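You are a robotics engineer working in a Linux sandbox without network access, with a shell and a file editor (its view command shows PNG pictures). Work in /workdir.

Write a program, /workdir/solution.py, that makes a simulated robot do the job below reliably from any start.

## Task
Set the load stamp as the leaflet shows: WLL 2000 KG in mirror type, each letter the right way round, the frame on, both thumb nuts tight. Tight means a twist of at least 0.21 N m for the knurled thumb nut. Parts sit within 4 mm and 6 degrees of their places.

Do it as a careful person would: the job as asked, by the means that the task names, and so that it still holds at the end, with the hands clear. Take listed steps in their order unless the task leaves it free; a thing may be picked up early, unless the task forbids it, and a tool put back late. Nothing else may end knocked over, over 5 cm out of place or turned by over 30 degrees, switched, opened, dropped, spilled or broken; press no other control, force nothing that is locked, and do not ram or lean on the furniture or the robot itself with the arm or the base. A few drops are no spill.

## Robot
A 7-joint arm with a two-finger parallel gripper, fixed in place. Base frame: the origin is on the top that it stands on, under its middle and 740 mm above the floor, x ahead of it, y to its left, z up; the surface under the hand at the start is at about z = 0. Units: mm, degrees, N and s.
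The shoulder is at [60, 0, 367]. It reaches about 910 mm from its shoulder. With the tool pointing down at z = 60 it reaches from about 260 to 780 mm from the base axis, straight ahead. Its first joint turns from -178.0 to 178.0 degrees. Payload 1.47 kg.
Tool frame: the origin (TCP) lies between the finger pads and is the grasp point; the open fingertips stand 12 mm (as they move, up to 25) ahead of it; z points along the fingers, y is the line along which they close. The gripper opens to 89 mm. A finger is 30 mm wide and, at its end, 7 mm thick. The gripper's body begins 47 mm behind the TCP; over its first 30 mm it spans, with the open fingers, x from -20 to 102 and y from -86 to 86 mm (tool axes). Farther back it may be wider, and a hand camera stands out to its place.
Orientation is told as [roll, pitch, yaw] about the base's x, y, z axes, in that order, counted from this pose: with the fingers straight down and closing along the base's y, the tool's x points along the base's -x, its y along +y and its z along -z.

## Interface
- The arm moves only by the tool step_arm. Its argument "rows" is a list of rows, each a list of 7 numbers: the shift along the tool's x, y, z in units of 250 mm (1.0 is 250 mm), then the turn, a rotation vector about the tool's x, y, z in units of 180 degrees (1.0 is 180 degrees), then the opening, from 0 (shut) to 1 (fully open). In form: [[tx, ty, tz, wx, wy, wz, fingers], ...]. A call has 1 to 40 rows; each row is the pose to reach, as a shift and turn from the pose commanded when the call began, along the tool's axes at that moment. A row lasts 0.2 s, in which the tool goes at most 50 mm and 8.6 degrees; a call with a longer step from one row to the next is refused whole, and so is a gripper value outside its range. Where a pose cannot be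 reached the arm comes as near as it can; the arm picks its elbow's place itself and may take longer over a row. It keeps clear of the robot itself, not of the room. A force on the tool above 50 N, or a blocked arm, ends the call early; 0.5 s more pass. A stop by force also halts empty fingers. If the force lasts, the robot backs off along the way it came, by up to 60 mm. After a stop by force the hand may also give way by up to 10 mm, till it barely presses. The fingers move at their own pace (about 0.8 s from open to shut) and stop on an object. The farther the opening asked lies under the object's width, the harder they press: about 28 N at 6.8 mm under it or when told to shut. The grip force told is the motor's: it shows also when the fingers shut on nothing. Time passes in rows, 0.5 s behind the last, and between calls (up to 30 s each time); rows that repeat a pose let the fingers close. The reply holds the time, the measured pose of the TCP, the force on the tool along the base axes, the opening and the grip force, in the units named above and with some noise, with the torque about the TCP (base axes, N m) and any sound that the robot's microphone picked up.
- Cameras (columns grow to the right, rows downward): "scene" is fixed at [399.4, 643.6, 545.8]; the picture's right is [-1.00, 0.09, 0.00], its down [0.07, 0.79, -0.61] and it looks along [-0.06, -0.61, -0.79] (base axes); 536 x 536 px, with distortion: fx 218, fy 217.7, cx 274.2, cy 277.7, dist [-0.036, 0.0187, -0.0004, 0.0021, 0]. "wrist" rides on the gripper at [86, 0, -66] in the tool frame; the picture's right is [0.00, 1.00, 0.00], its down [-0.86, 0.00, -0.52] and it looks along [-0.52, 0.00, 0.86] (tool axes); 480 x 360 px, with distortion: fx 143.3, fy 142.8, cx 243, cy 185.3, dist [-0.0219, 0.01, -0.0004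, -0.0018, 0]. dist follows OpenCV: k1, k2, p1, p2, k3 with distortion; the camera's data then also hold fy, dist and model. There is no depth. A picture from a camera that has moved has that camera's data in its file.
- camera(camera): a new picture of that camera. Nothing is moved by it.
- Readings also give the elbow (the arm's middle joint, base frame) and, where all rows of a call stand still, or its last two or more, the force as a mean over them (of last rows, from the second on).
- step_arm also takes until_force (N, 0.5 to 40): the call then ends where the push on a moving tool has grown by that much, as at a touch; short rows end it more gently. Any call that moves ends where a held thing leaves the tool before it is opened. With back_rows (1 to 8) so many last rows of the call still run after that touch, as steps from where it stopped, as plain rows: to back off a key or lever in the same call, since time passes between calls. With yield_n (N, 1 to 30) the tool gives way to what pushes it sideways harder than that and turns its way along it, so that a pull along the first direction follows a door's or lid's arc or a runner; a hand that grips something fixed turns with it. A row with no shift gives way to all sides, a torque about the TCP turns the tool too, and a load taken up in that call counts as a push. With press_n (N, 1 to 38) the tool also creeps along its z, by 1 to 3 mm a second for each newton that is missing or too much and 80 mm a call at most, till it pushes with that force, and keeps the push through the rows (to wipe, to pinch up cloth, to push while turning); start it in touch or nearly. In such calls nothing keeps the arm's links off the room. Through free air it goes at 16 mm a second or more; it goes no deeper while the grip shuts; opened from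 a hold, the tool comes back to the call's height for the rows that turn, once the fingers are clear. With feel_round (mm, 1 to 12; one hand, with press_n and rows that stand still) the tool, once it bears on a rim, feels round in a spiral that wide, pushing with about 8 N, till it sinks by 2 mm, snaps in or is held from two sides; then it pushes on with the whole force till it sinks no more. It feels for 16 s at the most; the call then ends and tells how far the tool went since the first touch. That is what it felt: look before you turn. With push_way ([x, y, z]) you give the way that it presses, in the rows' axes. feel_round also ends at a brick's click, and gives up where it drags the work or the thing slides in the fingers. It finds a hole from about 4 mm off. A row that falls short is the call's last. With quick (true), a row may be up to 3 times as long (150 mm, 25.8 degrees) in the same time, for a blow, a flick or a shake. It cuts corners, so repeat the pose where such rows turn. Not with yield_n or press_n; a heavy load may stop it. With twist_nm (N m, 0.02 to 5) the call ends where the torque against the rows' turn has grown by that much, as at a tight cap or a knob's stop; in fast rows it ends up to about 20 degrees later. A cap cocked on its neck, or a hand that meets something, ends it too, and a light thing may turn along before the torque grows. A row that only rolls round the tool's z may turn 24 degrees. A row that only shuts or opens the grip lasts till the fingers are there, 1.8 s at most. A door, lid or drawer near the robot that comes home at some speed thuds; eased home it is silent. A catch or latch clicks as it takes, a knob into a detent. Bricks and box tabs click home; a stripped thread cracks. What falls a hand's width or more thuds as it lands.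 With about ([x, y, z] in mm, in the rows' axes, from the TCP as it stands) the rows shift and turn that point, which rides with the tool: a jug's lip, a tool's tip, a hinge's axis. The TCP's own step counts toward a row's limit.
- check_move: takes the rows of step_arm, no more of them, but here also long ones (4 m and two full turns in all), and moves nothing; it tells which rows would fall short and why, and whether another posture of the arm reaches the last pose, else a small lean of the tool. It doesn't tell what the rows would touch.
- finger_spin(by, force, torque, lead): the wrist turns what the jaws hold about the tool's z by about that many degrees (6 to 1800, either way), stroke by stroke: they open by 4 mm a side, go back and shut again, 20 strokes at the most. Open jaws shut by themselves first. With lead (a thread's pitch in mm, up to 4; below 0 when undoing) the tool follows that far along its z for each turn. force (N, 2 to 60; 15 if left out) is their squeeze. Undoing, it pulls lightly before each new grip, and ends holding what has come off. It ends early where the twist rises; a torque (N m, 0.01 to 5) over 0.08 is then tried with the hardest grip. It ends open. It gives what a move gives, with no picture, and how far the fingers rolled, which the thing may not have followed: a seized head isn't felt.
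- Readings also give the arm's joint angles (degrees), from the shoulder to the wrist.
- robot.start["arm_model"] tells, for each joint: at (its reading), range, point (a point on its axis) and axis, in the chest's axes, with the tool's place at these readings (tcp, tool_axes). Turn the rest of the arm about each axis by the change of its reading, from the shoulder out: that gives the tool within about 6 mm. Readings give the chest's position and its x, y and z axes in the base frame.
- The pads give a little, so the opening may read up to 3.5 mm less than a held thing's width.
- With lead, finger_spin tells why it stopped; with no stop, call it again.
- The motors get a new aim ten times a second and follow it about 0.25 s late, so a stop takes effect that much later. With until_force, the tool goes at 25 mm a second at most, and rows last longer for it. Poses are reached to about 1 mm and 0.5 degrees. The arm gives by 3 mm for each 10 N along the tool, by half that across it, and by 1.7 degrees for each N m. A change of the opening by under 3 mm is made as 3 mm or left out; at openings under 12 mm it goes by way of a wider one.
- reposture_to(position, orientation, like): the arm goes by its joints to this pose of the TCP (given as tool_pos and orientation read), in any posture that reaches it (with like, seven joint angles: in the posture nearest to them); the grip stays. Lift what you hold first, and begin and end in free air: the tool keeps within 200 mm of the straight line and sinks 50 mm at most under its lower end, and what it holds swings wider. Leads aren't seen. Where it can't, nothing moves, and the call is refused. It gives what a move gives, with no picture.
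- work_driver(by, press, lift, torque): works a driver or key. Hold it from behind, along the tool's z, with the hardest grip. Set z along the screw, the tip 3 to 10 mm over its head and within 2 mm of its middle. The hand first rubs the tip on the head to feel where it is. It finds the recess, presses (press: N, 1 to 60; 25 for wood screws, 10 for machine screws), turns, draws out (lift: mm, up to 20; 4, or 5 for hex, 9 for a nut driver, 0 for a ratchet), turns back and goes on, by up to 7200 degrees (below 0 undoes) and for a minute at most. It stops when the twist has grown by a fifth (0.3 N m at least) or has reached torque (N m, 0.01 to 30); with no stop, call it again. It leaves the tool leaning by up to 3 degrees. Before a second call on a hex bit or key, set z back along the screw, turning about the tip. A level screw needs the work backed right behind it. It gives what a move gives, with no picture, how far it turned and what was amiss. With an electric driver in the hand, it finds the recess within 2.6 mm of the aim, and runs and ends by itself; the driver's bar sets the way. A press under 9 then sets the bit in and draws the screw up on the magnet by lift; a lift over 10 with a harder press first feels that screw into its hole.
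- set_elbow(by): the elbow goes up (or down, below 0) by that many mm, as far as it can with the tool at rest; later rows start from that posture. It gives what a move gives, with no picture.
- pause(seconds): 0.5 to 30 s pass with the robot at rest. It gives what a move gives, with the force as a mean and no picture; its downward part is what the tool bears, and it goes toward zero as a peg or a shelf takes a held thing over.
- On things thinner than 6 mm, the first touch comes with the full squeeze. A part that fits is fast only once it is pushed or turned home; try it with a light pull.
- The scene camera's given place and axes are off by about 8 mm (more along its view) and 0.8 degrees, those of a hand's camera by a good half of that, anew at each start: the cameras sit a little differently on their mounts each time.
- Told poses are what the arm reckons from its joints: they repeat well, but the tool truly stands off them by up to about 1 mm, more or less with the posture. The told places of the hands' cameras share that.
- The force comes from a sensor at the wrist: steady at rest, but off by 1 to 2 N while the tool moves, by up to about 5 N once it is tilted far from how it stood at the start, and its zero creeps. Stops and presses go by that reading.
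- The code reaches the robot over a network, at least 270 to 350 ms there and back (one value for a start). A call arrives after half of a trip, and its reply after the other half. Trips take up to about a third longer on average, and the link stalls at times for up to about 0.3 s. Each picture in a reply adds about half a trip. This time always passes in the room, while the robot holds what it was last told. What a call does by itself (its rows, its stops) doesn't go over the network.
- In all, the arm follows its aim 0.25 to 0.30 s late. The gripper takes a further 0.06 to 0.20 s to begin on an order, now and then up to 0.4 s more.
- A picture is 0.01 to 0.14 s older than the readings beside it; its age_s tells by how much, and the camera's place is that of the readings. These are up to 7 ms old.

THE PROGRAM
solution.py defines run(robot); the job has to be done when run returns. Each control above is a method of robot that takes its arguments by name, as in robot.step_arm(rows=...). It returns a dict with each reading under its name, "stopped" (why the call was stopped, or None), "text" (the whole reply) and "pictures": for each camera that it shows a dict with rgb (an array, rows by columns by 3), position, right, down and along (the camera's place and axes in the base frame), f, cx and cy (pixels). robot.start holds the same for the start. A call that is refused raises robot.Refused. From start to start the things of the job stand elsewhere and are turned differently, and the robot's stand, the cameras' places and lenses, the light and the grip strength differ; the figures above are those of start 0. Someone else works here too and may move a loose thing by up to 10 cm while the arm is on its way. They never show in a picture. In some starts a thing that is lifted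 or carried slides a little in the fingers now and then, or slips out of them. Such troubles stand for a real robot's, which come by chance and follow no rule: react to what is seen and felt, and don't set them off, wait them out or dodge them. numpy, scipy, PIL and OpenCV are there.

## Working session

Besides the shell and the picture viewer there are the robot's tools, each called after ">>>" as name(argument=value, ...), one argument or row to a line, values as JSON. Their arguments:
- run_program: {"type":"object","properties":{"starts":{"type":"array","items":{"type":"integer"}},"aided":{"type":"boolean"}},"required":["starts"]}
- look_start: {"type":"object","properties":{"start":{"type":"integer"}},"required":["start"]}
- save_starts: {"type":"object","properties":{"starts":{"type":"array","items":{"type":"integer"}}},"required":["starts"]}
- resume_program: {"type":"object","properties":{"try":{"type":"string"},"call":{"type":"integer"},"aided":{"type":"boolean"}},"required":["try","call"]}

Start 0 reads:
t: 0.0
tool_pos: [249.2, 392.1, 314.1]
orientation: [0.0, 0.0, 0.0]
wrist_force: [0.0, 0.0, 0.0]
torque: [0.0, 0.0, 0.0]
opening: 88.8
grip_force: 0.0
joint angles: [56.5, -5.7, 7.5, 125.4, 0.9, 60.2, -116.5]
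elbow: [67.1, 22.9, 663.9]
chest position: [0.0, -0.0, 367.2]
chest axes: [[1.0, 0.0005, 0.0], [-0.0005, 1.0, 0.0], [0.0, 0.0, 1.0]]
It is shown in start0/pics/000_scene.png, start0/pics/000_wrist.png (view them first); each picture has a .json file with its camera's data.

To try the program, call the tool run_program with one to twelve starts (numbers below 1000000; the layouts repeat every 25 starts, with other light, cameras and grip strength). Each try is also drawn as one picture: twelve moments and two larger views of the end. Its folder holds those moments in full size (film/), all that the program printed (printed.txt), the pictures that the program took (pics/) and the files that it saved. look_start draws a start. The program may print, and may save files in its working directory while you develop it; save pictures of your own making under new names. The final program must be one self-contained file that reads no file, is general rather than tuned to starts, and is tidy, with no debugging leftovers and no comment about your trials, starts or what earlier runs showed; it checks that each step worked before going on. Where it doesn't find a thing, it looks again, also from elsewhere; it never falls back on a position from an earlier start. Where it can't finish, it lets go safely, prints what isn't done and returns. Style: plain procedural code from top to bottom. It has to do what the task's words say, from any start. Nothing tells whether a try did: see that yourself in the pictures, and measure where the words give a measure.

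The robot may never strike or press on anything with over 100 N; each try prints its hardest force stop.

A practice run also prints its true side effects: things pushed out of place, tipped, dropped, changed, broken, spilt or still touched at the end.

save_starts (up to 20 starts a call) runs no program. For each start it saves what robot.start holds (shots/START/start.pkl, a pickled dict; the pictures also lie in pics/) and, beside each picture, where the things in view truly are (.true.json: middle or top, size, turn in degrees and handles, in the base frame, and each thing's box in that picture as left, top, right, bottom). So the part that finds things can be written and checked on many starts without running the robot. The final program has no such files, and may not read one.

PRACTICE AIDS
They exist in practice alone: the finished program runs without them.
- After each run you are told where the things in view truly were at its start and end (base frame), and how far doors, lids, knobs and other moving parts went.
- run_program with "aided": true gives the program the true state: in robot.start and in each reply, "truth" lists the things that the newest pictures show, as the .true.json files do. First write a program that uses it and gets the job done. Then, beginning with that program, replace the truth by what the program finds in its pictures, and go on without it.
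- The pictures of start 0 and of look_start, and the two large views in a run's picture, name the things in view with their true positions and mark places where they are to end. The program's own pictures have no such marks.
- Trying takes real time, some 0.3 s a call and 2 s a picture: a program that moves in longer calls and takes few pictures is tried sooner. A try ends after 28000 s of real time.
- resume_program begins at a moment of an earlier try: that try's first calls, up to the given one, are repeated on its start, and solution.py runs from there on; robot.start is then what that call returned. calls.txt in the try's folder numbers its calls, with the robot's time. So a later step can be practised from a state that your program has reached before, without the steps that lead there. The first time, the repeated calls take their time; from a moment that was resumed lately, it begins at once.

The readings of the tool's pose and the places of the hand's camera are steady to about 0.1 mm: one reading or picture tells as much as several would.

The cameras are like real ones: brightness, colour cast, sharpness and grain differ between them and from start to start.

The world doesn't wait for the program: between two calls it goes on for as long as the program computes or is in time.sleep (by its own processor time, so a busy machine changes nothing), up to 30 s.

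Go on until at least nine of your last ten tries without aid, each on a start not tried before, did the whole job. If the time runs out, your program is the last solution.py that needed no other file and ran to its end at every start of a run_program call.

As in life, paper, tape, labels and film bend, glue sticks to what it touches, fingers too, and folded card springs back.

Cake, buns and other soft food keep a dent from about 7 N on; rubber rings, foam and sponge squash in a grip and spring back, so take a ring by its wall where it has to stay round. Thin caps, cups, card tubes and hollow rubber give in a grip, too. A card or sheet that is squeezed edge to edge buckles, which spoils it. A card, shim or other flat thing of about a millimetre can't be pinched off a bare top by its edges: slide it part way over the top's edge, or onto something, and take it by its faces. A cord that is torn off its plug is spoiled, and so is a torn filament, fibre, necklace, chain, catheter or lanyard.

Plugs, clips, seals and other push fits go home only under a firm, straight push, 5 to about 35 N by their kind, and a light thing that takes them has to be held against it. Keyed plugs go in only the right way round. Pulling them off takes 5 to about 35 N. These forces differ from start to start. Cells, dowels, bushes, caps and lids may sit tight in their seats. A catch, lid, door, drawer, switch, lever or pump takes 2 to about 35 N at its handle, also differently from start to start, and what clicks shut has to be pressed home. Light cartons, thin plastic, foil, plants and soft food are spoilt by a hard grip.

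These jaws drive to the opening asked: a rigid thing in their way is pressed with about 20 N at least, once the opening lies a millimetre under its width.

```bash
cd /workdir; ls -laR . | head -50; cat start0/pics/*.json; nproc; python3 -c "import cv2, numpy, scipy; print(cv2.__version__, numpy.__version__, scipy.__version__)"
```

```text
.:
total 16
drwxr-xr-x  4 agent agent 4096 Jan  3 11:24 .
drwxr-xr-x 22 root  root  4096 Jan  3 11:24 ..
drwxr-xr-x  2 agent agent 4096 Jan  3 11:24 pics
drwxr-xr-x  3 agent agent 4096 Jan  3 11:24 start0

./pics:
total 8
drwxr-xr-x 2 agent agent 4096 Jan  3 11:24 .
drwxr-xr-x 4 agent agent 4096 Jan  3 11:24 ..

./start0:
total 12
drwxr-xr-x 3 agent agent 4096 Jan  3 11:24 .
drwxr-xr-x 4 agent agent 4096 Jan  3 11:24 ..
drwxr-xr-x 2 agent agent 4096 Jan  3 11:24 pics

./start0/pics:
total 704
drwxr-xr-x 2 agent agent   4096 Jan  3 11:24 .
drwxr-xr-x 3 agent agent   4096 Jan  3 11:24 ..
-rw-r--r-- 1 agent agent    272 Jan  1  1970 000_scene.json
-rw-r--r-- 1 agent agent 424126 Jan  1  1970 000_scene.png
-rw-r--r-- 1 agent agent    270 Jan  1  1970 000_wrist.json
-rw-r--r-- 1 agent agent 277510 Jan  1  1970 000_wrist.png
{"position": [399.4, 643.6, 545.8], "right": [-0.9957, 0.0927, 0.0], "down": [0.0731, 0.786, -0.6138], "along": [-0.0569, -0.6112, -0.7894], "f": 218.0, "cx": 274.2, "cy": 277.7, "fy": 217.7, "dist": [-0.036, 0.0187, -0.0004, 0.0021, 0], "model": "radial", "age_s": 0.043}{"position": [162.8, 391.8, 381.3], "right": [-0.0004, 1.0, -0.0008], "down": [0.8554, 0.0009, 0.518], "along": [0.518, -0.0006, -0.8554], "f": 143.3, "cx": 243.0, "cy": 185.3, "fy": 142.8, "dist": [-0.0219, 0.01, -0.0004, -0.0018, 0], "model": "radial", "age_s": 0.032}2
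4.12.0 2.3.5 1.16.1
```

View /workdir/start0/pics/000_scene.png

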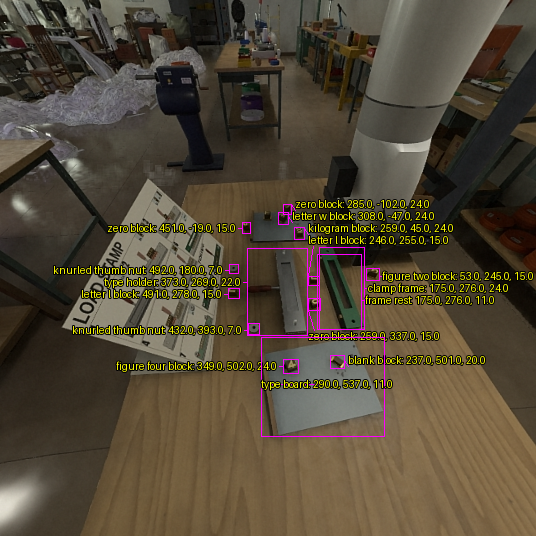

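View /workdir/start0/pics/000_wrist.png

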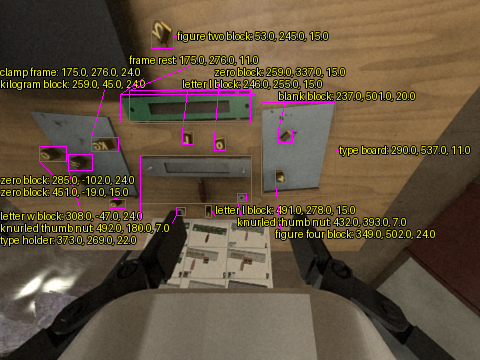

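>>> save_starts(
  starts=[0,1,2,3,4,5,6,7,8,9,10,11,12,13,14,15,16,17,18,19],
)

```text
shots/0: start.pkl, pics/000_scene.true.json, pics/000_wrist.true.json
shots/1: start.pkl, pics/000_scene.true.json, pics/000_wrist.true.json
shots/2: start.pkl, pics/000_scene.true.json, pics/000_wrist.true.json
shots/3: start.pkl, pics/000_scene.true.json, pics/000_wrist.true.json
shots/4: start.pkl, pics/000_scene.true.json, pics/000_wrist.true.json
shots/5: start.pkl, pics/000_scene.true.json, pics/000_wrist.true.json
shots/6: start.pkl, pics/000_scene.true.json, pics/000_wrist.true.json
shots/7: start.pkl, pics/000_scene.true.json, pics/000_wrist.true.json
shots/8: start.pkl, pics/000_scene.true.json, pics/000_wrist.true.json
shots/9: start.pkl, pics/000_scene.true.json, pics/000_wrist.true.json
shots/10: start.pkl, pics/000_scene.true.json, pics/000_wrist.true.json
shots/11: start.pkl, pics/000_scene.true.json, pics/000_wrist.true.json
shots/12: start.pkl, pics/000_scene.true.json, pics/000_wrist.true.json
shots/13: start.pkl, pics/000_scene.true.json, pics/000_wrist.true.json
shots/14: start.pkl, pics/000_scene.true.json, pics/000_wrist.true.json
shots/15: start.pkl, pics/000_scene.true.json, pics/000_wrist.true.json
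shots/16: start.pkl, pics/000_scene.true.json, pics/000_wrist.true.json
shots/17: start.pkl, pics/000_scene.true.json, pics/000_wrist.true.json
shots/18: start.pkl, pics/000_scene.true.json, pics/000_wrist.true.json
shots/19: start.pkl, pics/000_scene.true.json, pics/000_wrist.true.json
```

>>> look_start(
  start=1,
)

```text
t: 0.0
tool_pos: [78.1, 494.2, 280.7]
orientation: [0.0, 0.0, 0.0]
wrist_force: [0.0, 0.0, 0.0]
torque: [0.0, 0.0, 0.0]
opening: 88.8
grip_force: 0.0
joint angles: [82.2, 7.4, 5.9, 115.9, -0.9, 56.7, -91.4]
elbow: [67.0, 89.2, 651.0]
chest position: [-0.0, -0.1, 367.0]
chest axes: [[1.0, 0.0, 0.0], [0.0, 1.0, 0.0], [0.0, 0.0, 1.0]]
pictures: runs/002_start1/pics/000_scene.png, runs/002_start1/pics/000_wrist.png
```

```bash
cd /workdir; ls -R shots/0 runs; cat shots/0/pics/000_scene.true.json; echo; python3 -c "
import pickle
s=pickle.load(open('shots/0/start.pkl','rb'))
for k,v in s.items():
    if k=='pictures':
        for c,p in v.items():
            print(c,{a:(b if a!='rgb' else b.shape) for a,b in p.items()})
    else: print(k,v)
"
```

```text
runs:
002_start1

runs/002_start1:
pics

runs/002_start1/pics:
000_scene.json
000_scene.png
000_wrist.json
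000_wrist.png

shots/0:
pics
start.pkl

shots/0/pics:
000_scene.json
000_scene.png
000_scene.true.json
000_wrist.json
000_wrist.png
000_wrist.true.json
{"time_s": 0.0, "things": [{"name": "letter w block", "centre": [308.0, -47.0, 24.0], "size": [26.0, 30.0, 30.0], "yaw": -43.0, "tilt": 0, "foot_top_z": [9.0, 40.0], "box": [278, 212, 288, 224]}, {"name": "letter l block", "centre": [246.0, 255.0, 15.0], "size": [16.0, 30.0, 30.0], "yaw": 84.0, "tilt": 0, "foot_top_z": [0.0, 31.0], "box": [308, 276, 319, 285]}, {"name": "letter l block", "centre": [491.0, 278.0, 15.0], "size": [16.0, 30.0, 30.0], "yaw": 84.0, "tilt": 0, "foot_top_z": [0.0, 31.0], "box": [228, 288, 239, 298]}, {"name": "blank block", "centre": [237.0, 501.0, 20.0], "size": [12.0, 30.0, 22.0], "yaw": -133.0, "tilt": 0, "foot_top_z": [9.0, 31.0], "box": [330, 355, 344, 368]}, {"name": "figure two block", "centre": [53.0, 245.0, 15.0], "size": [18.0, 30.0, 30.0], "yaw": 55.0, "tilt": 0, "foot_top_z": [0.0, 31.0], "box": [366, 268, 379, 280]}, {"name": "zero block", "centre": [451.0, -19.0, 15.0], "size": [19.0, 30.0, 30.0], "yaw": -161.0, "tilt": 0, "foot_top_z": [0.0, 31.0], "box": [242, 222, 250, 233]}, {"name": "zero block", "centre": [259.0, 337.0, 15.0], "size": [19.0, 30.0, 30.0], "yaw": 101.0, "tilt": 0, "foot_top_z": [0.0, 31.0], "box": [308, 298, 320, 310]}, {"name": "zero block", "centre": [285.0, -102.0, 24.0], "size": [19.0, 30.0, 30.0], "yaw": -51.0, "tilt": 0, "foot_top_z": [9.0, 40.0], "box": [283, 204, 291, 214]}, {"name": "kilogram block", "centre": [259.0, 45.0, 24.0], "size": [32.0, 30.0, 30.0], "yaw": 95.0, "tilt": 0, "foot_top_z": [9.0, 40.0], "box": [294, 227, 304, 239]}, {"name": "clamp frame", "centre": [175.0, 276.0, 24.0], "size": [292.0, 46.0, 5.0], "yaw": -88.0, "tilt": 0, "foot_top_z":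 [21.0, 26.0], "box": [319, 247, 364, 329]}, {"name": "knurled thumb nut", "centre": [432.0, 393.0, 7.0], "size": [28.0, 28.0, 13.0], "yaw": -65.0, "tilt": 0, "foot_top_z": [0.0, 13.0], "box": [248, 323, 259, 334]}, {"name": "knurled thumb nut", "centre": [492.0, 180.0, 7.0], "size": [28.0, 28.0, 13.0], "yaw": 51.0, "tilt": 0, "foot_top_z": [0.0, 13.0], "box": [229, 264, 238, 273]}, {"name": "figure four block", "centre": [349.0, 502.0, 24.0], "size": [20.0, 30.0, 30.0], "yaw": -78.0, "tilt": 0, "foot_top_z": [9.0, 40.0], "box": [283, 359, 298, 373]}, {"name": "type holder", "centre": [373.0, 269.0, 22.0], "size": [300.0, 154.0, 44.0], "yaw": -90.0, "tilt": 0, "foot_top_z": [0.0, 44.0], "box": [247, 248, 307, 335]}, {"name": "frame rest", "centre": [175.0, 276.0, 11.0], "size": [270.0, 60.0, 21.0], "yaw": -88.0, "tilt": 0, "foot_top_z": [0.0, 21.0], "box": [317, 254, 361, 329]}, {"name": "type board", "centre": [290.0, 537.0, 11.0], "size": [170.0, 240.0, 21.0], "yaw": -84.0, "tilt": 0, "foot_top_z": [0.0, 21.0], "box": [261, 337, 384, 436]}]}
stopped None
text t: 0.0
tool_pos: [249.2, 392.1, 314.1]
orientation: [0.0, 0.0, 0.0]
wrist_force: [0.0, 0.0, 0.0]
torque: [0.0, 0.0, 0.0]
opening: 88.8
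grip_force: 0.0
joint angles: [56.5, -5.7, 7.5, 125.4, 0.9, 60.2, -116.5]
elbow: [67.1, 22.9, 663.9]
chest position: [0.0, -0.0, 367.2]
chest axes: [[1.0, 0.0005, 0.0], [-0.0005, 1.0, 0.0], [0.0, 0.0, 1.0]]
t 0.0
tool_pos [249.2, 392.1, 314.1]
orientation [0.0, 0.0, 0.0]
wrist_force [0.0, 0.0, 0.0]
torque [0.0, 0.0, 0.0]
opening 88.8
grip_force 0.0
joint angles [56.5, -5.7, 7.5, 125.4, 0.9, 60.2, -116.5]
elbow [67.1, 22.9, 663.9]
chest position [0.0, -0.0, 367.2]
chest axes [[1.0, 0.0005, 0.0], [-0.0005, 1.0, 0.0], [0.0, 0.0, 1.0]]
scene {'position': array([399.4, 643.6, 545.8]), 'right': array([-0.9957,  0.0927,  0.    ]), 'down': array([ 0.0731,  0.786 , -0.6138]), 'along': array([-0.0569, -0.6112, -0.7894]), 'f': 218.0, 'cx': 274.2, 'cy': 277.7, 'fy': 217.7, 'dist': array([-0.036 ,  0.0187, -0.0004,  0.0021,  0.    ]), 'model': 'radial', 'age_s': 0.043, 'rgb': (536, 536, 3)}
wrist {'position': array([162.8, 391.8, 381.3]), 'right': array([-4.e-04,  1.e+00, -8.e-04]), 'down': array([0.8554, 0.0009, 0.518 ]), 'along': array([ 5.180e-01, -6.000e-04, -8.554e-01]), 'f': 143.3, 'cx': 243.0, 'cy': 185.3, 'fy': 142.8, 'dist': array([-0.0219,  0.01  , -0.0004, -0.0018,  0.    ]), 'model': 'radial', 'age_s': 0.032, 'rgb': (360, 480, 3)}
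arm_model {'at': [56.48, -5.68, 7.51, 125.4, 0.85, 60.24, -116.47], 'range': [[-175.0, 175.0], [-116.0, 118.0], [-175.0, 175.0], [-3.0, 181.0], [-175.0, 175.0], [-95.0, 178.0], [-175.0, 175.0]], 'point': [[60.0, 0.0, 0.0], [60.0, 0.0, 0.0], [44.0, -24.2, 291.6], [66.9, 22.8, 296.7], [215.5, 323.9, 194.0], [215.5, 323.9, 194.0], [249.3, 391.9, 97.0]], 'axis': [[0.0, 0.0, 1.0], [-0.8337, 0.5522, 0.0], [-0.0547, -0.0825, 0.9951], [-0.8984, 0.439, -0.0129], [0.3869, 0.7771, -0.4964], [-0.8952, 0.4457, 0.0], [0.0, 0.0, -1.0]], 'slides': [False, False, False, False, False, False, False], 'tcp': [249.3, 391.9, -52.8], 'tool_axes': [[-1.0, -0.0001, 0.0], [-0.0001, 1.0, 0.0], [0.0, 0.0, -1.0]]}
```

View /workdir/runs/002_start1/pics/000_scene.png

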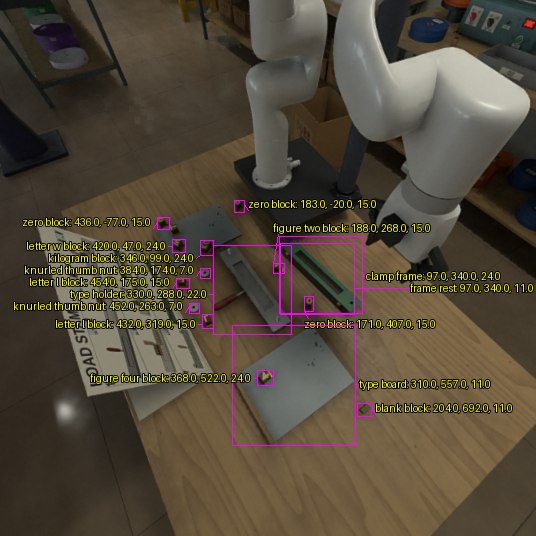

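View /workdir/runs/002_start1/pics/000_wrist.png

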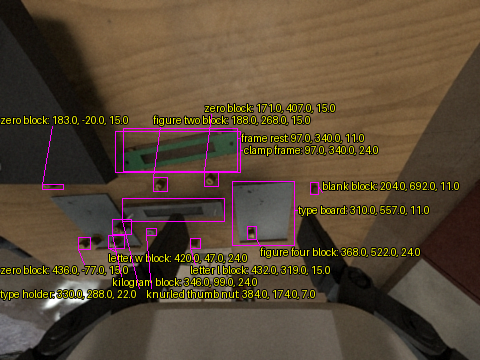

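```bash
cd /workdir; mkdir -p tmp; cat > tmp/lay.py <<'E'
import json,pickle,sys
import numpy as np
for i in range(25):
    try: s=pickle.load(open(f'shots/{i}/start.pkl','rb'))
    except: continue
    th={}
    for c in ('scene','wrist'):
        for t in json.load(open(f'shots/{i}/pics/000_{c}.true.json'))['things']:
            th[(t['name'],tuple(t['centre']))]=t
    print('START',i,s['tool_pos'],s['orientation'],s['joint angles'],'scene',s['pictures']['scene']['position'],s['pictures']['scene']['f'],s['pictures']['wrist']['f'], s['pictures']['wrist']['rgb'].shape, s['pictures']['scene']['rgb'].shape)
    if len(sys.argv)>1:
      for k,t in sorted(th.items()):
        print('   ',t['name'],t['centre'],t['size'],t['yaw'],t['tilt'],t['foot_top_z'],{a:b for a,b in t.items() if a not in('name','centre','size','yaw','tilt','foot_top_z','box')})
E
python3 tmp/lay.py; python3 tmp/lay.py 1 | head -90
python3 -c "
import cv2
a=cv2.imread('shots/0/pics/000_scene.png'); cv2.imwrite('tmp/a.png',cv2.resize(a[160:450,50:400],None,fx=4,fy=4,interpolation=cv2.INTER_CUBIC))
a=cv2.imread('shots/0/pics/000_wrist.png'); cv2.imwrite('tmp/b.png',cv2.resize(a,None,fx=3,fy=3,interpolation=cv2.INTER_CUBIC))
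"
```

```text
START 0 [249.2, 392.1, 314.1] [0.0, 0.0, 0.0] [56.5, -5.7, 7.5, 125.4, 0.9, 60.2, -116.5] scene [399.4 643.6 545.8] 218.0 143.3 (360, 480, 3) (536, 536, 3)
START 1 [78.1, 494.2, 280.7] [0.0, 0.0, 0.0] [82.2, 7.4, 5.9, 115.9, -0.9, 56.7, -91.4] scene [397.5 645.5 705. ] 274.5 143.3 (360, 480, 3) (536, 536, 3)
START 2 [512.1, 81.2, 252.3] [0.0, 0.0, -0.1] [-69.6, 30.4, 86.7, 124.0, -35.9, 59.6, -143.2] scene [  52.5 -643.9  705.9] 245.7 143.3 (360, 480, 3) (536, 536, 3)
START 3 [247.2, 346.9, 349.7] [0.0, 0.0, 0.1] [53.0, -15.4, 7.9, 129.0, 2.2, 66.3, -120.3] scene [396.3 647.4 704.6] 229.7 143.3 (360, 480, 3) (536, 536, 3)
START 4 [27.5, 361.5, 328.8] [0.0, 0.1, 0.0] [88.5, -20.8, 6.0, 137.2, 2.5, 63.4, -87.0] scene [397.8 496.  704.6] 198.3 143.3 (360, 480, 3) (536, 536, 3)
START 5 [452.5, -98.3, 350.7] [0.1, 0.0, 0.0] [-101.2, -50.4, 65.3, 123.4, 44.7, 85.3, 128.3] scene [ 223.2 -493.7  706.4] 277.5 143.3 (360, 480, 3) (536, 536, 3)
START 6 [244.7, 368.6, 245.3] [0.0, 0.0, 0.0] [57.9, -4.5, 5.5, 136.4, 0.6, 48.1, -117.1] scene [ 222.1 -494.3  705.5] 226.8 143.3 (360, 480, 3) (536, 536, 3)
START 7 [479.7, -234.5, 253.9] [0.0, 0.0, 0.0] [-30.2, 7.0, 1.1, 121.2, -0.2, 51.8, 151.0] scene [400.6 641.5 547.9] 266.4 143.3 (360, 480, 3) (536, 536, 3)
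START 8 [486.5, -219.2, 246.6] [0.0, 0.0, 0.1] [-23.1, 7.3, -4.2, 122.0, 0.7, 50.7, 152.2] scene [401.8 494.4 705.3] 212.8 143.3 (360, 480, 3) (536, 536, 3)
START 9 [291.4, 290.6, 265.0] [0.1, -0.1, -0.1] [43.9, -14.5, 7.4, 142.8, 2.4, 51.5, -130.3] scene [  54.2 -642.   548.6] 288.1 143.3 (360, 480, 3) (536, 536, 3)
START 10 [243.5, 406.4, 284.9] [0.0, -0.1, 0.0] [60.1, -1.8, 5.5, 126.2, 0.1, 55.5, -114.4] scene [  56.1 -643.1  549.1] 225.3 143.3 (360, 480, 3) (536, 536, 3)
START 11 [266.2, 248.8, 272.2] [0.0, 0.0, 0.1] [43.2, -25.3, 6.9, 150.5, 3.6, 54.6, -132.7] scene [  51.2 -492.8  546.5] 218.4 143.3 (360, 480, 3) (536, 536, 3)
START 12 [444.3, 296.2, 285.2] [0.0, 0.0, -0.1] [25.0, 5.5, 13.0, 117.6, -1.4, 57.0, -141.2] scene [223.  644.9 545.5] 221.7 143.3 (360, 480, 3) (536, 536, 3)
START 13 [335.8, 151.7, 349.6] [-0.1, 0.0, -0.1] [56.5, -34.7, -22.9, 141.8, -13.6, 71.3, -138.2] scene [ 55.7 497.  545.7] 189.1 143.3 (360, 480, 3) (536, 536, 3)
START 14 [469.3, 254.2, 263.3] [0.0, 0.0, 0.1] [8.8, 7.0, 23.7, 120.2, -3.5, 53.5, -145.6] scene [ 222.9 -641.8  548.2] 255.3 143.3 (360, 480, 3) (536, 536, 3)
START 15 [371.1, -247.6, 350.3] [0.0, 0.0, 0.0] [-44.9, -14.7, 5.8, 128.3, 1.6, 66.3, 140.1] scene [ 400.6 -642.1  547.2] 265.3 143.3 (360, 480, 3) (536, 536, 3)
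START 16 [257.1, -340.6, 316.9] [0.0, 0.0, -0.1] [-65.6, -13.9, 5.4, 133.2, 1.5, 60.7, 118.9] scene [399.7 491.4 548.2] 261.5 143.3 (360, 480, 3) (536, 536, 3)
START 17 [463.0, 12.0, 284.8] [0.0, -0.1, 0.0] [77.5, -30.7, -69.1, 133.0, -32.4, 63.0, -152.5] scene [  54.  -642.8  547.6] 272.4 143.3 (360, 480, 3) (536, 536, 3)
START 18 [37.7, 465.1, 273.4] [0.0, 0.0, 0.0] [86.0, 2.7, 6.8, 123.0, -0.4, 54.3, -87.0] scene [397.  647.4 704.3] 293.9 143.3 (360, 480, 3) (536, 536, 3)
START 19 [274.6, 260.8, 348.3] [0.1, 0.1, -0.1] [42.7, -26.9, 6.7, 138.8, 3.4, 67.9, -132.5] scene [221.8 643.6 545.9] 195.6 143.3 (360, 480, 3) (536, 536, 3)
START 0 [249.2, 392.1, 314.1] [0.0, 0.0, 0.0] [56.5, -5.7, 7.5, 125.4, 0.9, 60.2, -116.5] scene [399.4 643.6 545.8] 218.0 143.3 (360, 480, 3) (536, 536, 3)
    blank block [237.0, 501.0, 20.0] [12.0, 30.0, 22.0] -133.0 0 [9.0, 31.0] {}
    clamp frame [175.0, 276.0, 24.0] [292.0, 46.0, 5.0] -88.0 0 [21.0, 26.0] {}
    figure four block [349.0, 502.0, 24.0] [20.0, 30.0, 30.0] -78.0 0 [9.0, 40.0] {}
    figure two block [53.0, 245.0, 15.0] [18.0, 30.0, 30.0] 55.0 0 [0.0, 31.0] {}
    frame rest [175.0, 276.0, 11.0] [270.0, 60.0, 21.0] -88.0 0 [0.0, 21.0] {}
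    kilogram block [259.0, 45.0, 24.0] [32.0, 30.0, 30.0] 95.0 0 [9.0, 40.0] {}
    knurled thumb nut [432.0, 393.0, 7.0] [28.0, 28.0, 13.0] -65.0 0 [0.0, 13.0] {}
    knurled thumb nut [492.0, 180.0, 7.0] [28.0, 28.0, 13.0] 51.0 0 [0.0, 13.0] {}
    letter l block [246.0, 255.0, 15.0] [16.0, 30.0, 30.0] 84.0 0 [0.0, 31.0] {}
    letter l block [491.0, 278.0, 15.0] [16.0, 30.0, 30.0] 84.0 0 [0.0, 31.0] {}
    letter w block [308.0, -47.0, 24.0] [26.0, 30.0, 30.0] -43.0 0 [9.0, 40.0] {}
    type board [290.0, 537.0, 11.0] [170.0, 240.0, 21.0] -84.0 0 [0.0, 21.0] {}
    type holder [373.0, 269.0, 22.0] [300.0, 154.0, 44.0] -90.0 0 [0.0, 44.0] {}
    zero block [259.0, 337.0, 15.0] [19.0, 30.0, 30.0] 101.0 0 [0.0, 31.0] {}
    zero block [285.0, -102.0, 24.0] [19.0, 30.0, 30.0] -51.0 0 [9.0, 40.0] {}
    zero block [451.0, -19.0, 15.0] [19.0, 30.0, 30.0] -161.0 0 [0.0, 31.0] {}
START 1 [78.1, 494.2, 280.7] [0.0, 0.0, 0.0] [82.2, 7.4, 5.9, 115.9, -0.9, 56.7, -91.4] scene [397.5 645.5 705. ] 274.5 143.3 (360, 480, 3) (536, 536, 3)
    blank block [204.0, 692.0, 11.0] [12.0, 30.0, 22.0] 97.0 0 [0.0, 22.0] {}
    clamp frame [97.0, 340.0, 24.0] [292.0, 46.0, 5.0] -80.0 0 [21.0, 26.0] {}
    figure four block [368.0, 522.0, 24.0] [20.0, 30.0, 30.0] -79.0 0 [9.0, 40.0] {}
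    figure two block [188.0, 268.0, 15.0] [18.0, 30.0, 30.0] 57.0 0 [0.0, 31.0] {}
    frame rest [97.0, 340.0, 11.0] [270.0, 60.0, 21.0] -80.0 0 [0.0, 21.0] {}
    kilogram block [346.0, 99.0, 24.0] [32.0, 30.0, 30.0] 43.0 0 [9.0, 40.0] {}
    knurled thumb nut [384.0, 174.0, 7.0] [28.0, 28.0, 13.0] -75.0 0 [0.0, 13.0] {}
    knurled thumb nut [452.0, 263.0, 7.0] [28.0, 28.0, 13.0] 98.0 0 [0.0, 13.0] {}
    letter l block [432.0, 319.0, 15.0] [16.0, 30.0, 30.0] -7.0 0 [0.0, 31.0] {}
    letter l block [454.0, 175.0, 15.0] [16.0, 30.0, 30.0] -118.0 0 [0.0, 31.0] {}
    letter w block [420.0, 47.0, 24.0] [26.0, 30.0, 30.0] 47.0 0 [9.0, 40.0] {}
    type board [310.0, 557.0, 11.0] [170.0, 240.0, 21.0] -86.0 0 [0.0, 21.0] {}
    type holder [330.0, 288.0, 22.0] [300.0, 154.0, 44.0] -86.0 0 [0.0, 44.0] {}
    zero block [171.0, 407.0, 15.0] [19.0, 30.0, 30.0] -43.0 0 [0.0, 31.0] {}
    zero block [183.0, -20.0, 15.0] [19.0, 30.0, 30.0] 110.0 0 [0.0, 31.0] {}
    zero block [436.0, -77.0, 15.0] [19.0, 30.0, 30.0] 96.0 0 [0.0, 31.0] {}
START 2 [512.1, 81.2, 252.3] [0.0, 0.0, -0.1] [-69.6, 30.4, 86.7, 124.0, -35.9, 59.6, -143.2] scene [  52.5 -643.9  705.9] 245.7 143.3 (360, 480, 3) (536, 536, 3)
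    blank block [459.0, 354.0, 11.0] [12.0, 30.0, 22.0] 67.0 0 [0.0, 22.0] {}
    clamp frame [294.0, 192.0, 24.0] [292.0, 46.0, 5.0] -134.0 0 [21.0, 26.0] {}
    figure four block [641.0, 188.0, 24.0] [20.0, 30.0, 30.0] -126.0 0 [9.0, 40.0] {}
    figure two block [542.0, 359.0, 20.0] [18.0, 30.0, 30.0] -108.0 22 [0.0, 41.0] {}
    kilogram block [429.0, -131.0, 15.0] [32.0, 30.0, 30.0] 45.0 0 [0.0, 31.0] {}
    knurled thumb nut [374.0, -60.0, 7.0] [28.0, 28.0, 13.0] -162.0 0 [0.0, 13.0] {}
    knurled thumb nut [453.0, 240.0, 7.0] [28.0, 28.0, 13.0] 141.0 0 [0.0, 13.0] {}
    leaflet [649.0, -110.0, 133.0] [420.0, 193.0, 265.0] -133.0 0 [0.0, 265.0] {}
    letter l block [368.0, 161.0, 15.0] [16.0, 30.0, 30.0] -162.0 0 [0.0, 31.0] {}
    letter l block [629.0, 390.0, 19.0] [16.0, 30.0, 30.0] -42.0 21 [0.0, 39.0] {}
    letter w block [466.0, -84.0, 15.0] [26.0, 30.0, 30.0] 168.0 0 [0.0, 31.0] {}
    type board [627.0, 254.0, 11.0] [170.0, 240.0, 21.0] -133.0 0 [0.0, 21.0] {}
    type holder [444.0, 56.0, 22.0] [300.0, 154.0, 44.0] -133.0 0 [0.0, 44.0] {}
    zero block [118.0, -214.0, 15.0] [19.0, 30.0, 30.0] 61.0 0 [0.0, 31.0] {}
    zero block [312.0, -172.0, 24.0] [19.0, 30.0, 30.0] 112.0 0 [9.0, 40.0] {}
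    zero block [677.0, 354.0, 15.0] [19.0, 30.0, 30.0] 49.0 0 [0.0, 31.0] {}
START 3 [247.2, 346.9, 349.7] [0.0, 0.0, 0.1] [53.0, -15.4, 7.9, 129.0, 2.2, 66.3, -120.3] scene [396.3 647.4 704.6] 229.7 143.3 (360, 480, 3) (536, 536, 3)
    blank block [73.0, 665.0, 11.0] [12.0, 30.0, 22.0] -64.0 0 [0.0, 22.0] {}
    clamp frame [-6.0, 401.0, 24.0] [292.0, 46.0, 5.0] -72.0 0 [21.0, 26.0] {}
    figure four block [313.0, 581.0, 24.0] [20.0, 30.0, 30.0] -85.0 0 [9.0, 40.0] {}
    figure two block [35.0, 623.0, 15.0] [18.0, 30.0, 30.0] -62.0 0 [0.0, 31.0] {}
    kilogram block [128.0, 437.0, 15.0] [32.0, 30.0, 30.0] -172.0 0 [0.0, 31.0] {}
    knurled thumb nut [273.0, 304.0, 7.0] [28.0, 28.0, 13.0] -90.0 0 [0.0, 13.0] {}
    knurled thumb nut [297.0, 416.0, 7.0] [28.0, 28.0, 13.0] -67.0 0 [0.0, 13.0] {}
    leaflet [503.0, 344.0, 133.0] [420.0, 193.0, 265.0] -92.0 0 [0.0, 265.0] {}
    letter l block [363.0, 349.0, 15.0] [16.0, 30.0, 30.0] 104.0 0 [0.0, 31.0] {}
    letter l block [425.0, 715.0, 15.0] [16.0, 30.0, 30.0] 37.0 0 [0.0, 31.0] {}
    letter w block [362.0, 276.0, 15.0] [26.0, 30.0, 30.0] -77.0 0 [0.0, 31.0] {}
    type board [258.0, 95.0, 11.0] [170.0, 240.0, 21.0] -91.0 0 [0.0, 21.0] {}
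    type holder [248.0, 353.0, 22.0] [300.0, 154.0, 44.0] -92.0 0 [0.0, 44.0] {}
    zero block [172.0, 751.0, 15.0] [19.0, 30.0, 30.0] 100.0 0 [0.0, 31.0] {}
    zero block [219.0, -70.0, 15.0] [19.0, 30.0, 30.0] 107.0 0 [0.0, 31.0] {}
    zero block [352.0, 177.0, 24.0] [19.0, 30.0, 30.0] -73.0 0 [9.0, 40.0] {}
START 4 [27.5, 361.5, 328.8] [0.0, 0.1, 0.0] [88.5, -20.8, 6.0, 137.2, 2.5, 63.4, -87.0] scene [397.8 496.  704.6] 198.3 143.3 (360, 480, 3) (536, 536, 3)
    blank block [102.0, 603.0, 11.0] [12.0, 30.0, 22.0] 72.0 0 [0.0, 22.0] {}
    clamp frame [117.0, 361.0, 24.0] [292.0, 46.0, 5.0] -73.0 0 [21.0, 26.0] {}
    figure two block [212.0, 480.0, 15.0] [18.0, 30.0, 30.0] -83.0 0 [0.0, 31.0] {}
    frame rest [117.0, 361.0, 11.0] [270.0, 60.0, 21.0] -73.0 0 [0.0, 21.0] {}
    kilogram block [212.0, 416.0, 15.0] [32.0, 30.0, 30.0] 137.0 0 [0.0, 31.0] {}
    knurled thumb nut [369.0, 286.0, 7.0] [28.0, 28.0, 13.0] -94.0 0 [0.0, 13.0] {}
    knurled thumb nut [437.0, 521.0, 7.0] [28.0, 28.0, 13.0] -3.0 0 [0.0, 13.0] {}
    letter l block [468.0, 684.0, 8.0] [16.0, 30.0, 30.0] -179.0 90 [0.0, 16.0] {}
    letter l block [554.0, 120.0, 15.0] [16.0, 30.0, 30.0] 176.0 0 [0.0, 31.0] {}
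    letter w block [439.0, 195.0, 24.0] [26.0, 30.0, 30.0] 145.0 0 [9.0, 40.0] {}
    type holder [337.0, 384.0, 22.0] [300.0, 154.0, 44.0] -84.0 0 [0.0, 44.0] {}
    zero block [402.0, 663.0, 24.0] [19.0, 30.0, 30.0] 23.0 0 [9.0, 40.0] {}
    zero block [457.0, 318.0, 15.0] [19.0, 30.0, 30.0] 15.0 0 [0.0, 31.0] {}
    zero block [459.0, 261.0, 15.0] [19.0, 30.0, 30.0] 103.0 0 [0.0, 31.0] {}
START 5 [452.5, -98.3, 350.7] [0.1, 0.0, 0.0] [-101.2, -50.4, 65.3, 123.4, 44.7, 85.3, 128.3] scene [ 223.2 -493.7  706.4] 277.5 143.3 (360, 480, 3) (536, 536, 3)
    blank block [589.0, 228.0, 20.0] [12.0, 30.0, 22.0] 24.0 0 [9.0, 31.0] {}
    clamp frame [272.0, 163.0, 24.0] [292.0, 46.0, 5.0] -109.0 0 [21.0, 26.0] {}
    figure two block [710.0, 92.0, 15.0] [18.0, 30.0, 30.0] 166.0 0 [0.0, 31.0] {}
    kilogram block [267.0, -134.0, 24.0] [32.0, 30.0, 30.0] 37.0 0 [9.0, 40.0] {}
    knurled thumb nut [361.0, -57.0, 7.0] [28.0, 28.0, 13.0] -114.0 0 [0.0, 13.0] {}
    knurled thumb nut [603.0, 61.0, 7.0] [28.0, 28.0, 13.0] -137.0 0 [0.0, 13.0] {}Traceback (most recent call last):
  File "/workdir/tmp/lay.py", line 13, in <module>
    print('   ',t['name'],t['centre'],t['size'],t['yaw'],t['tilt'],t['foot_top_z'],{a:b for a,b in t.items() if a not in('name','centre','size','yaw','tilt','foot_top_z','box')})
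    ~~~~~^^^^^^^^^^^^^^^^^^^^^^^^^^^^^^^^^^^^^^^^^^^^^^^^^^^^^^^^^^^^^^^^^^^^^^^^^^^^^^^^^^^^^^^^^^^^^^^^^^^^^^^^^^^^^^^^^^^^^^^^^^^^^^^^^^^^^^^^^^^^^^^^^^^^^^^^^^^^^^^^^^^^^^^^^
BrokenPipeError: [Errno 32] Broken pipe
```

View /workdir/tmp/a.png

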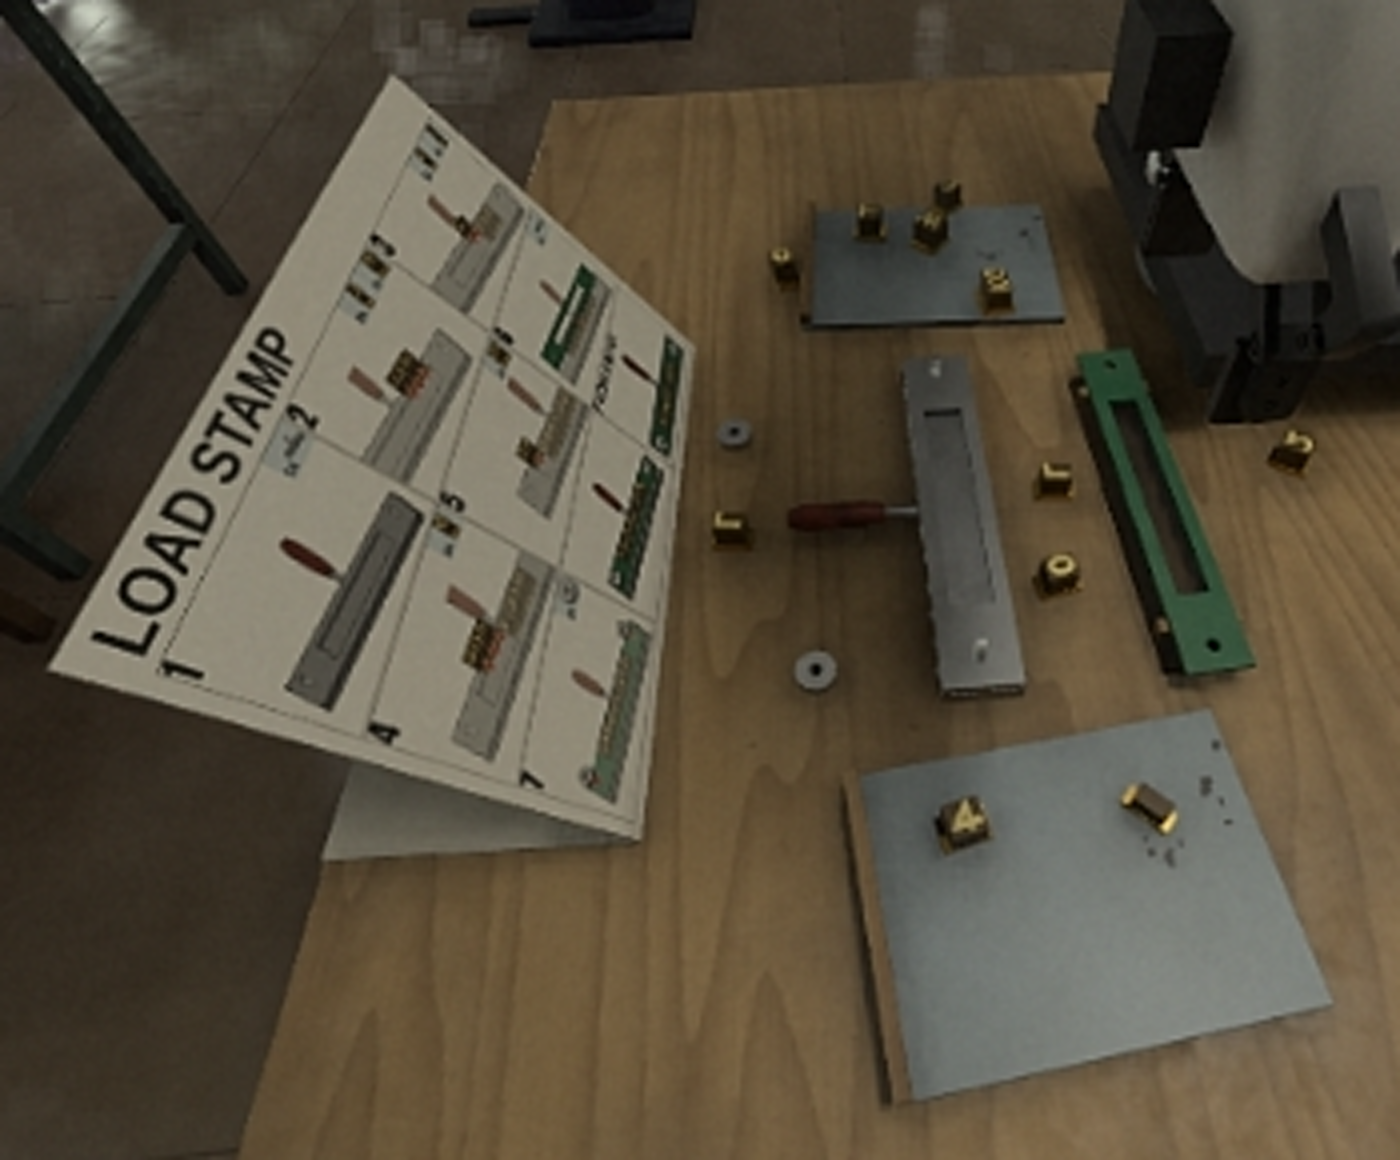

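View /workdir/tmp/b.png

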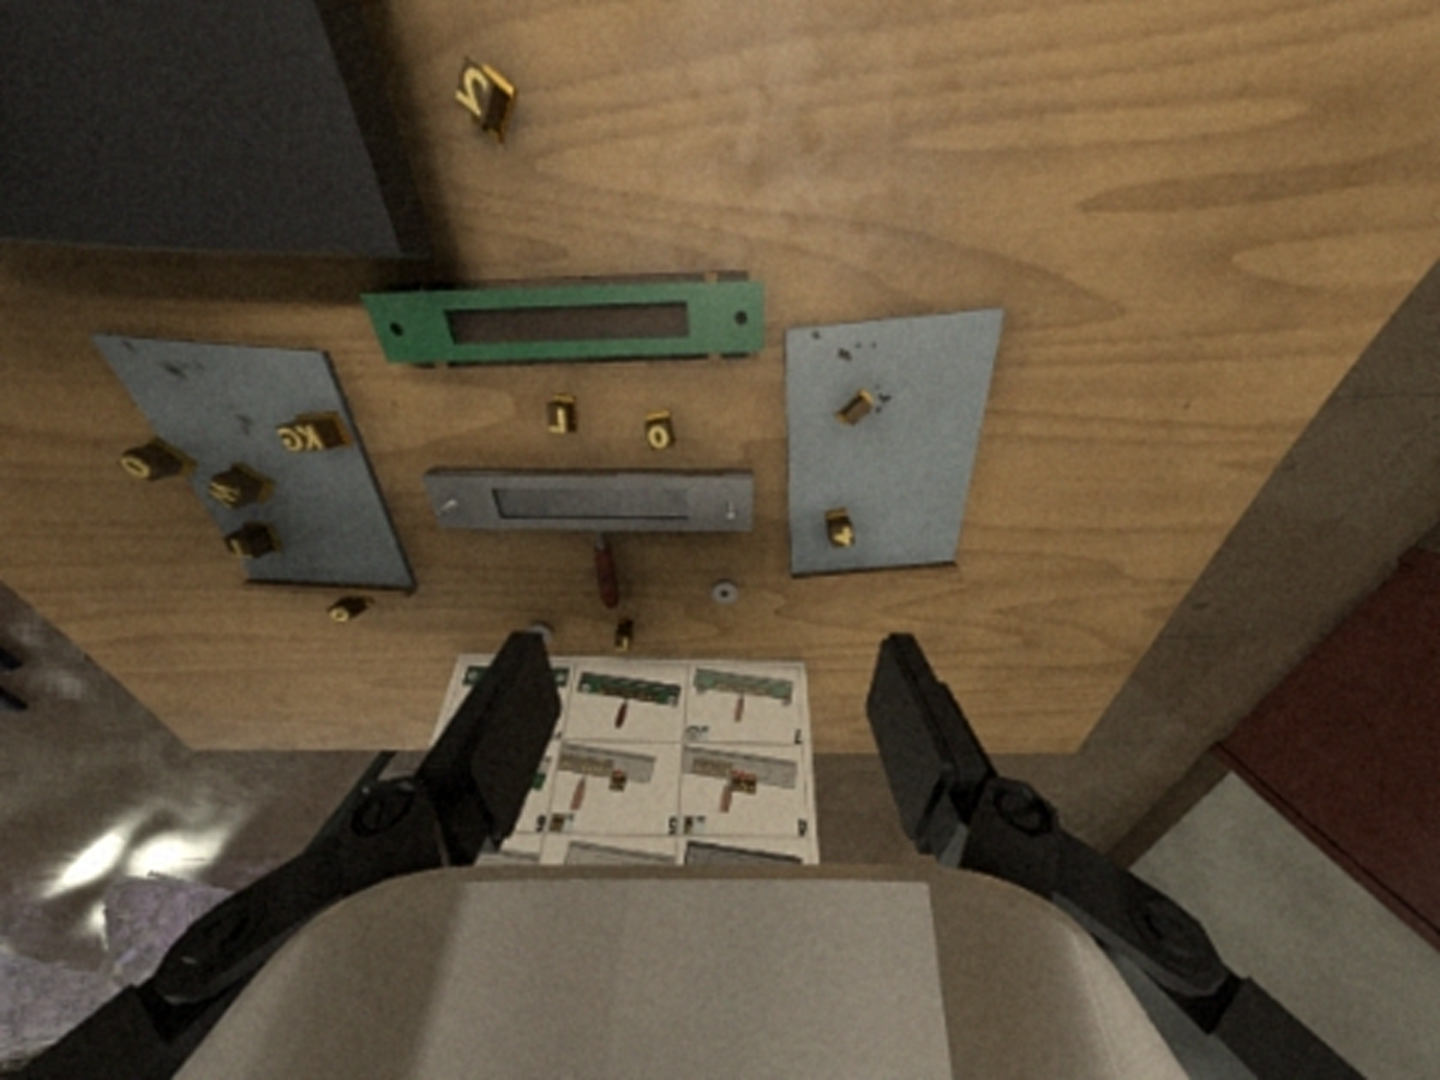

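>>> save_starts(
  starts=[20,21,22,23,24],
)

```text
shots/20: start.pkl, pics/000_scene.true.json, pics/000_wrist.true.json
shots/21: start.pkl, pics/000_scene.true.json, pics/000_wrist.true.json
shots/22: start.pkl, pics/000_scene.true.json, pics/000_wrist.true.json
shots/23: start.pkl, pics/000_scene.true.json, pics/000_wrist.true.json
shots/24: start.pkl, pics/000_scene.true.json, pics/000_wrist.true.json
```

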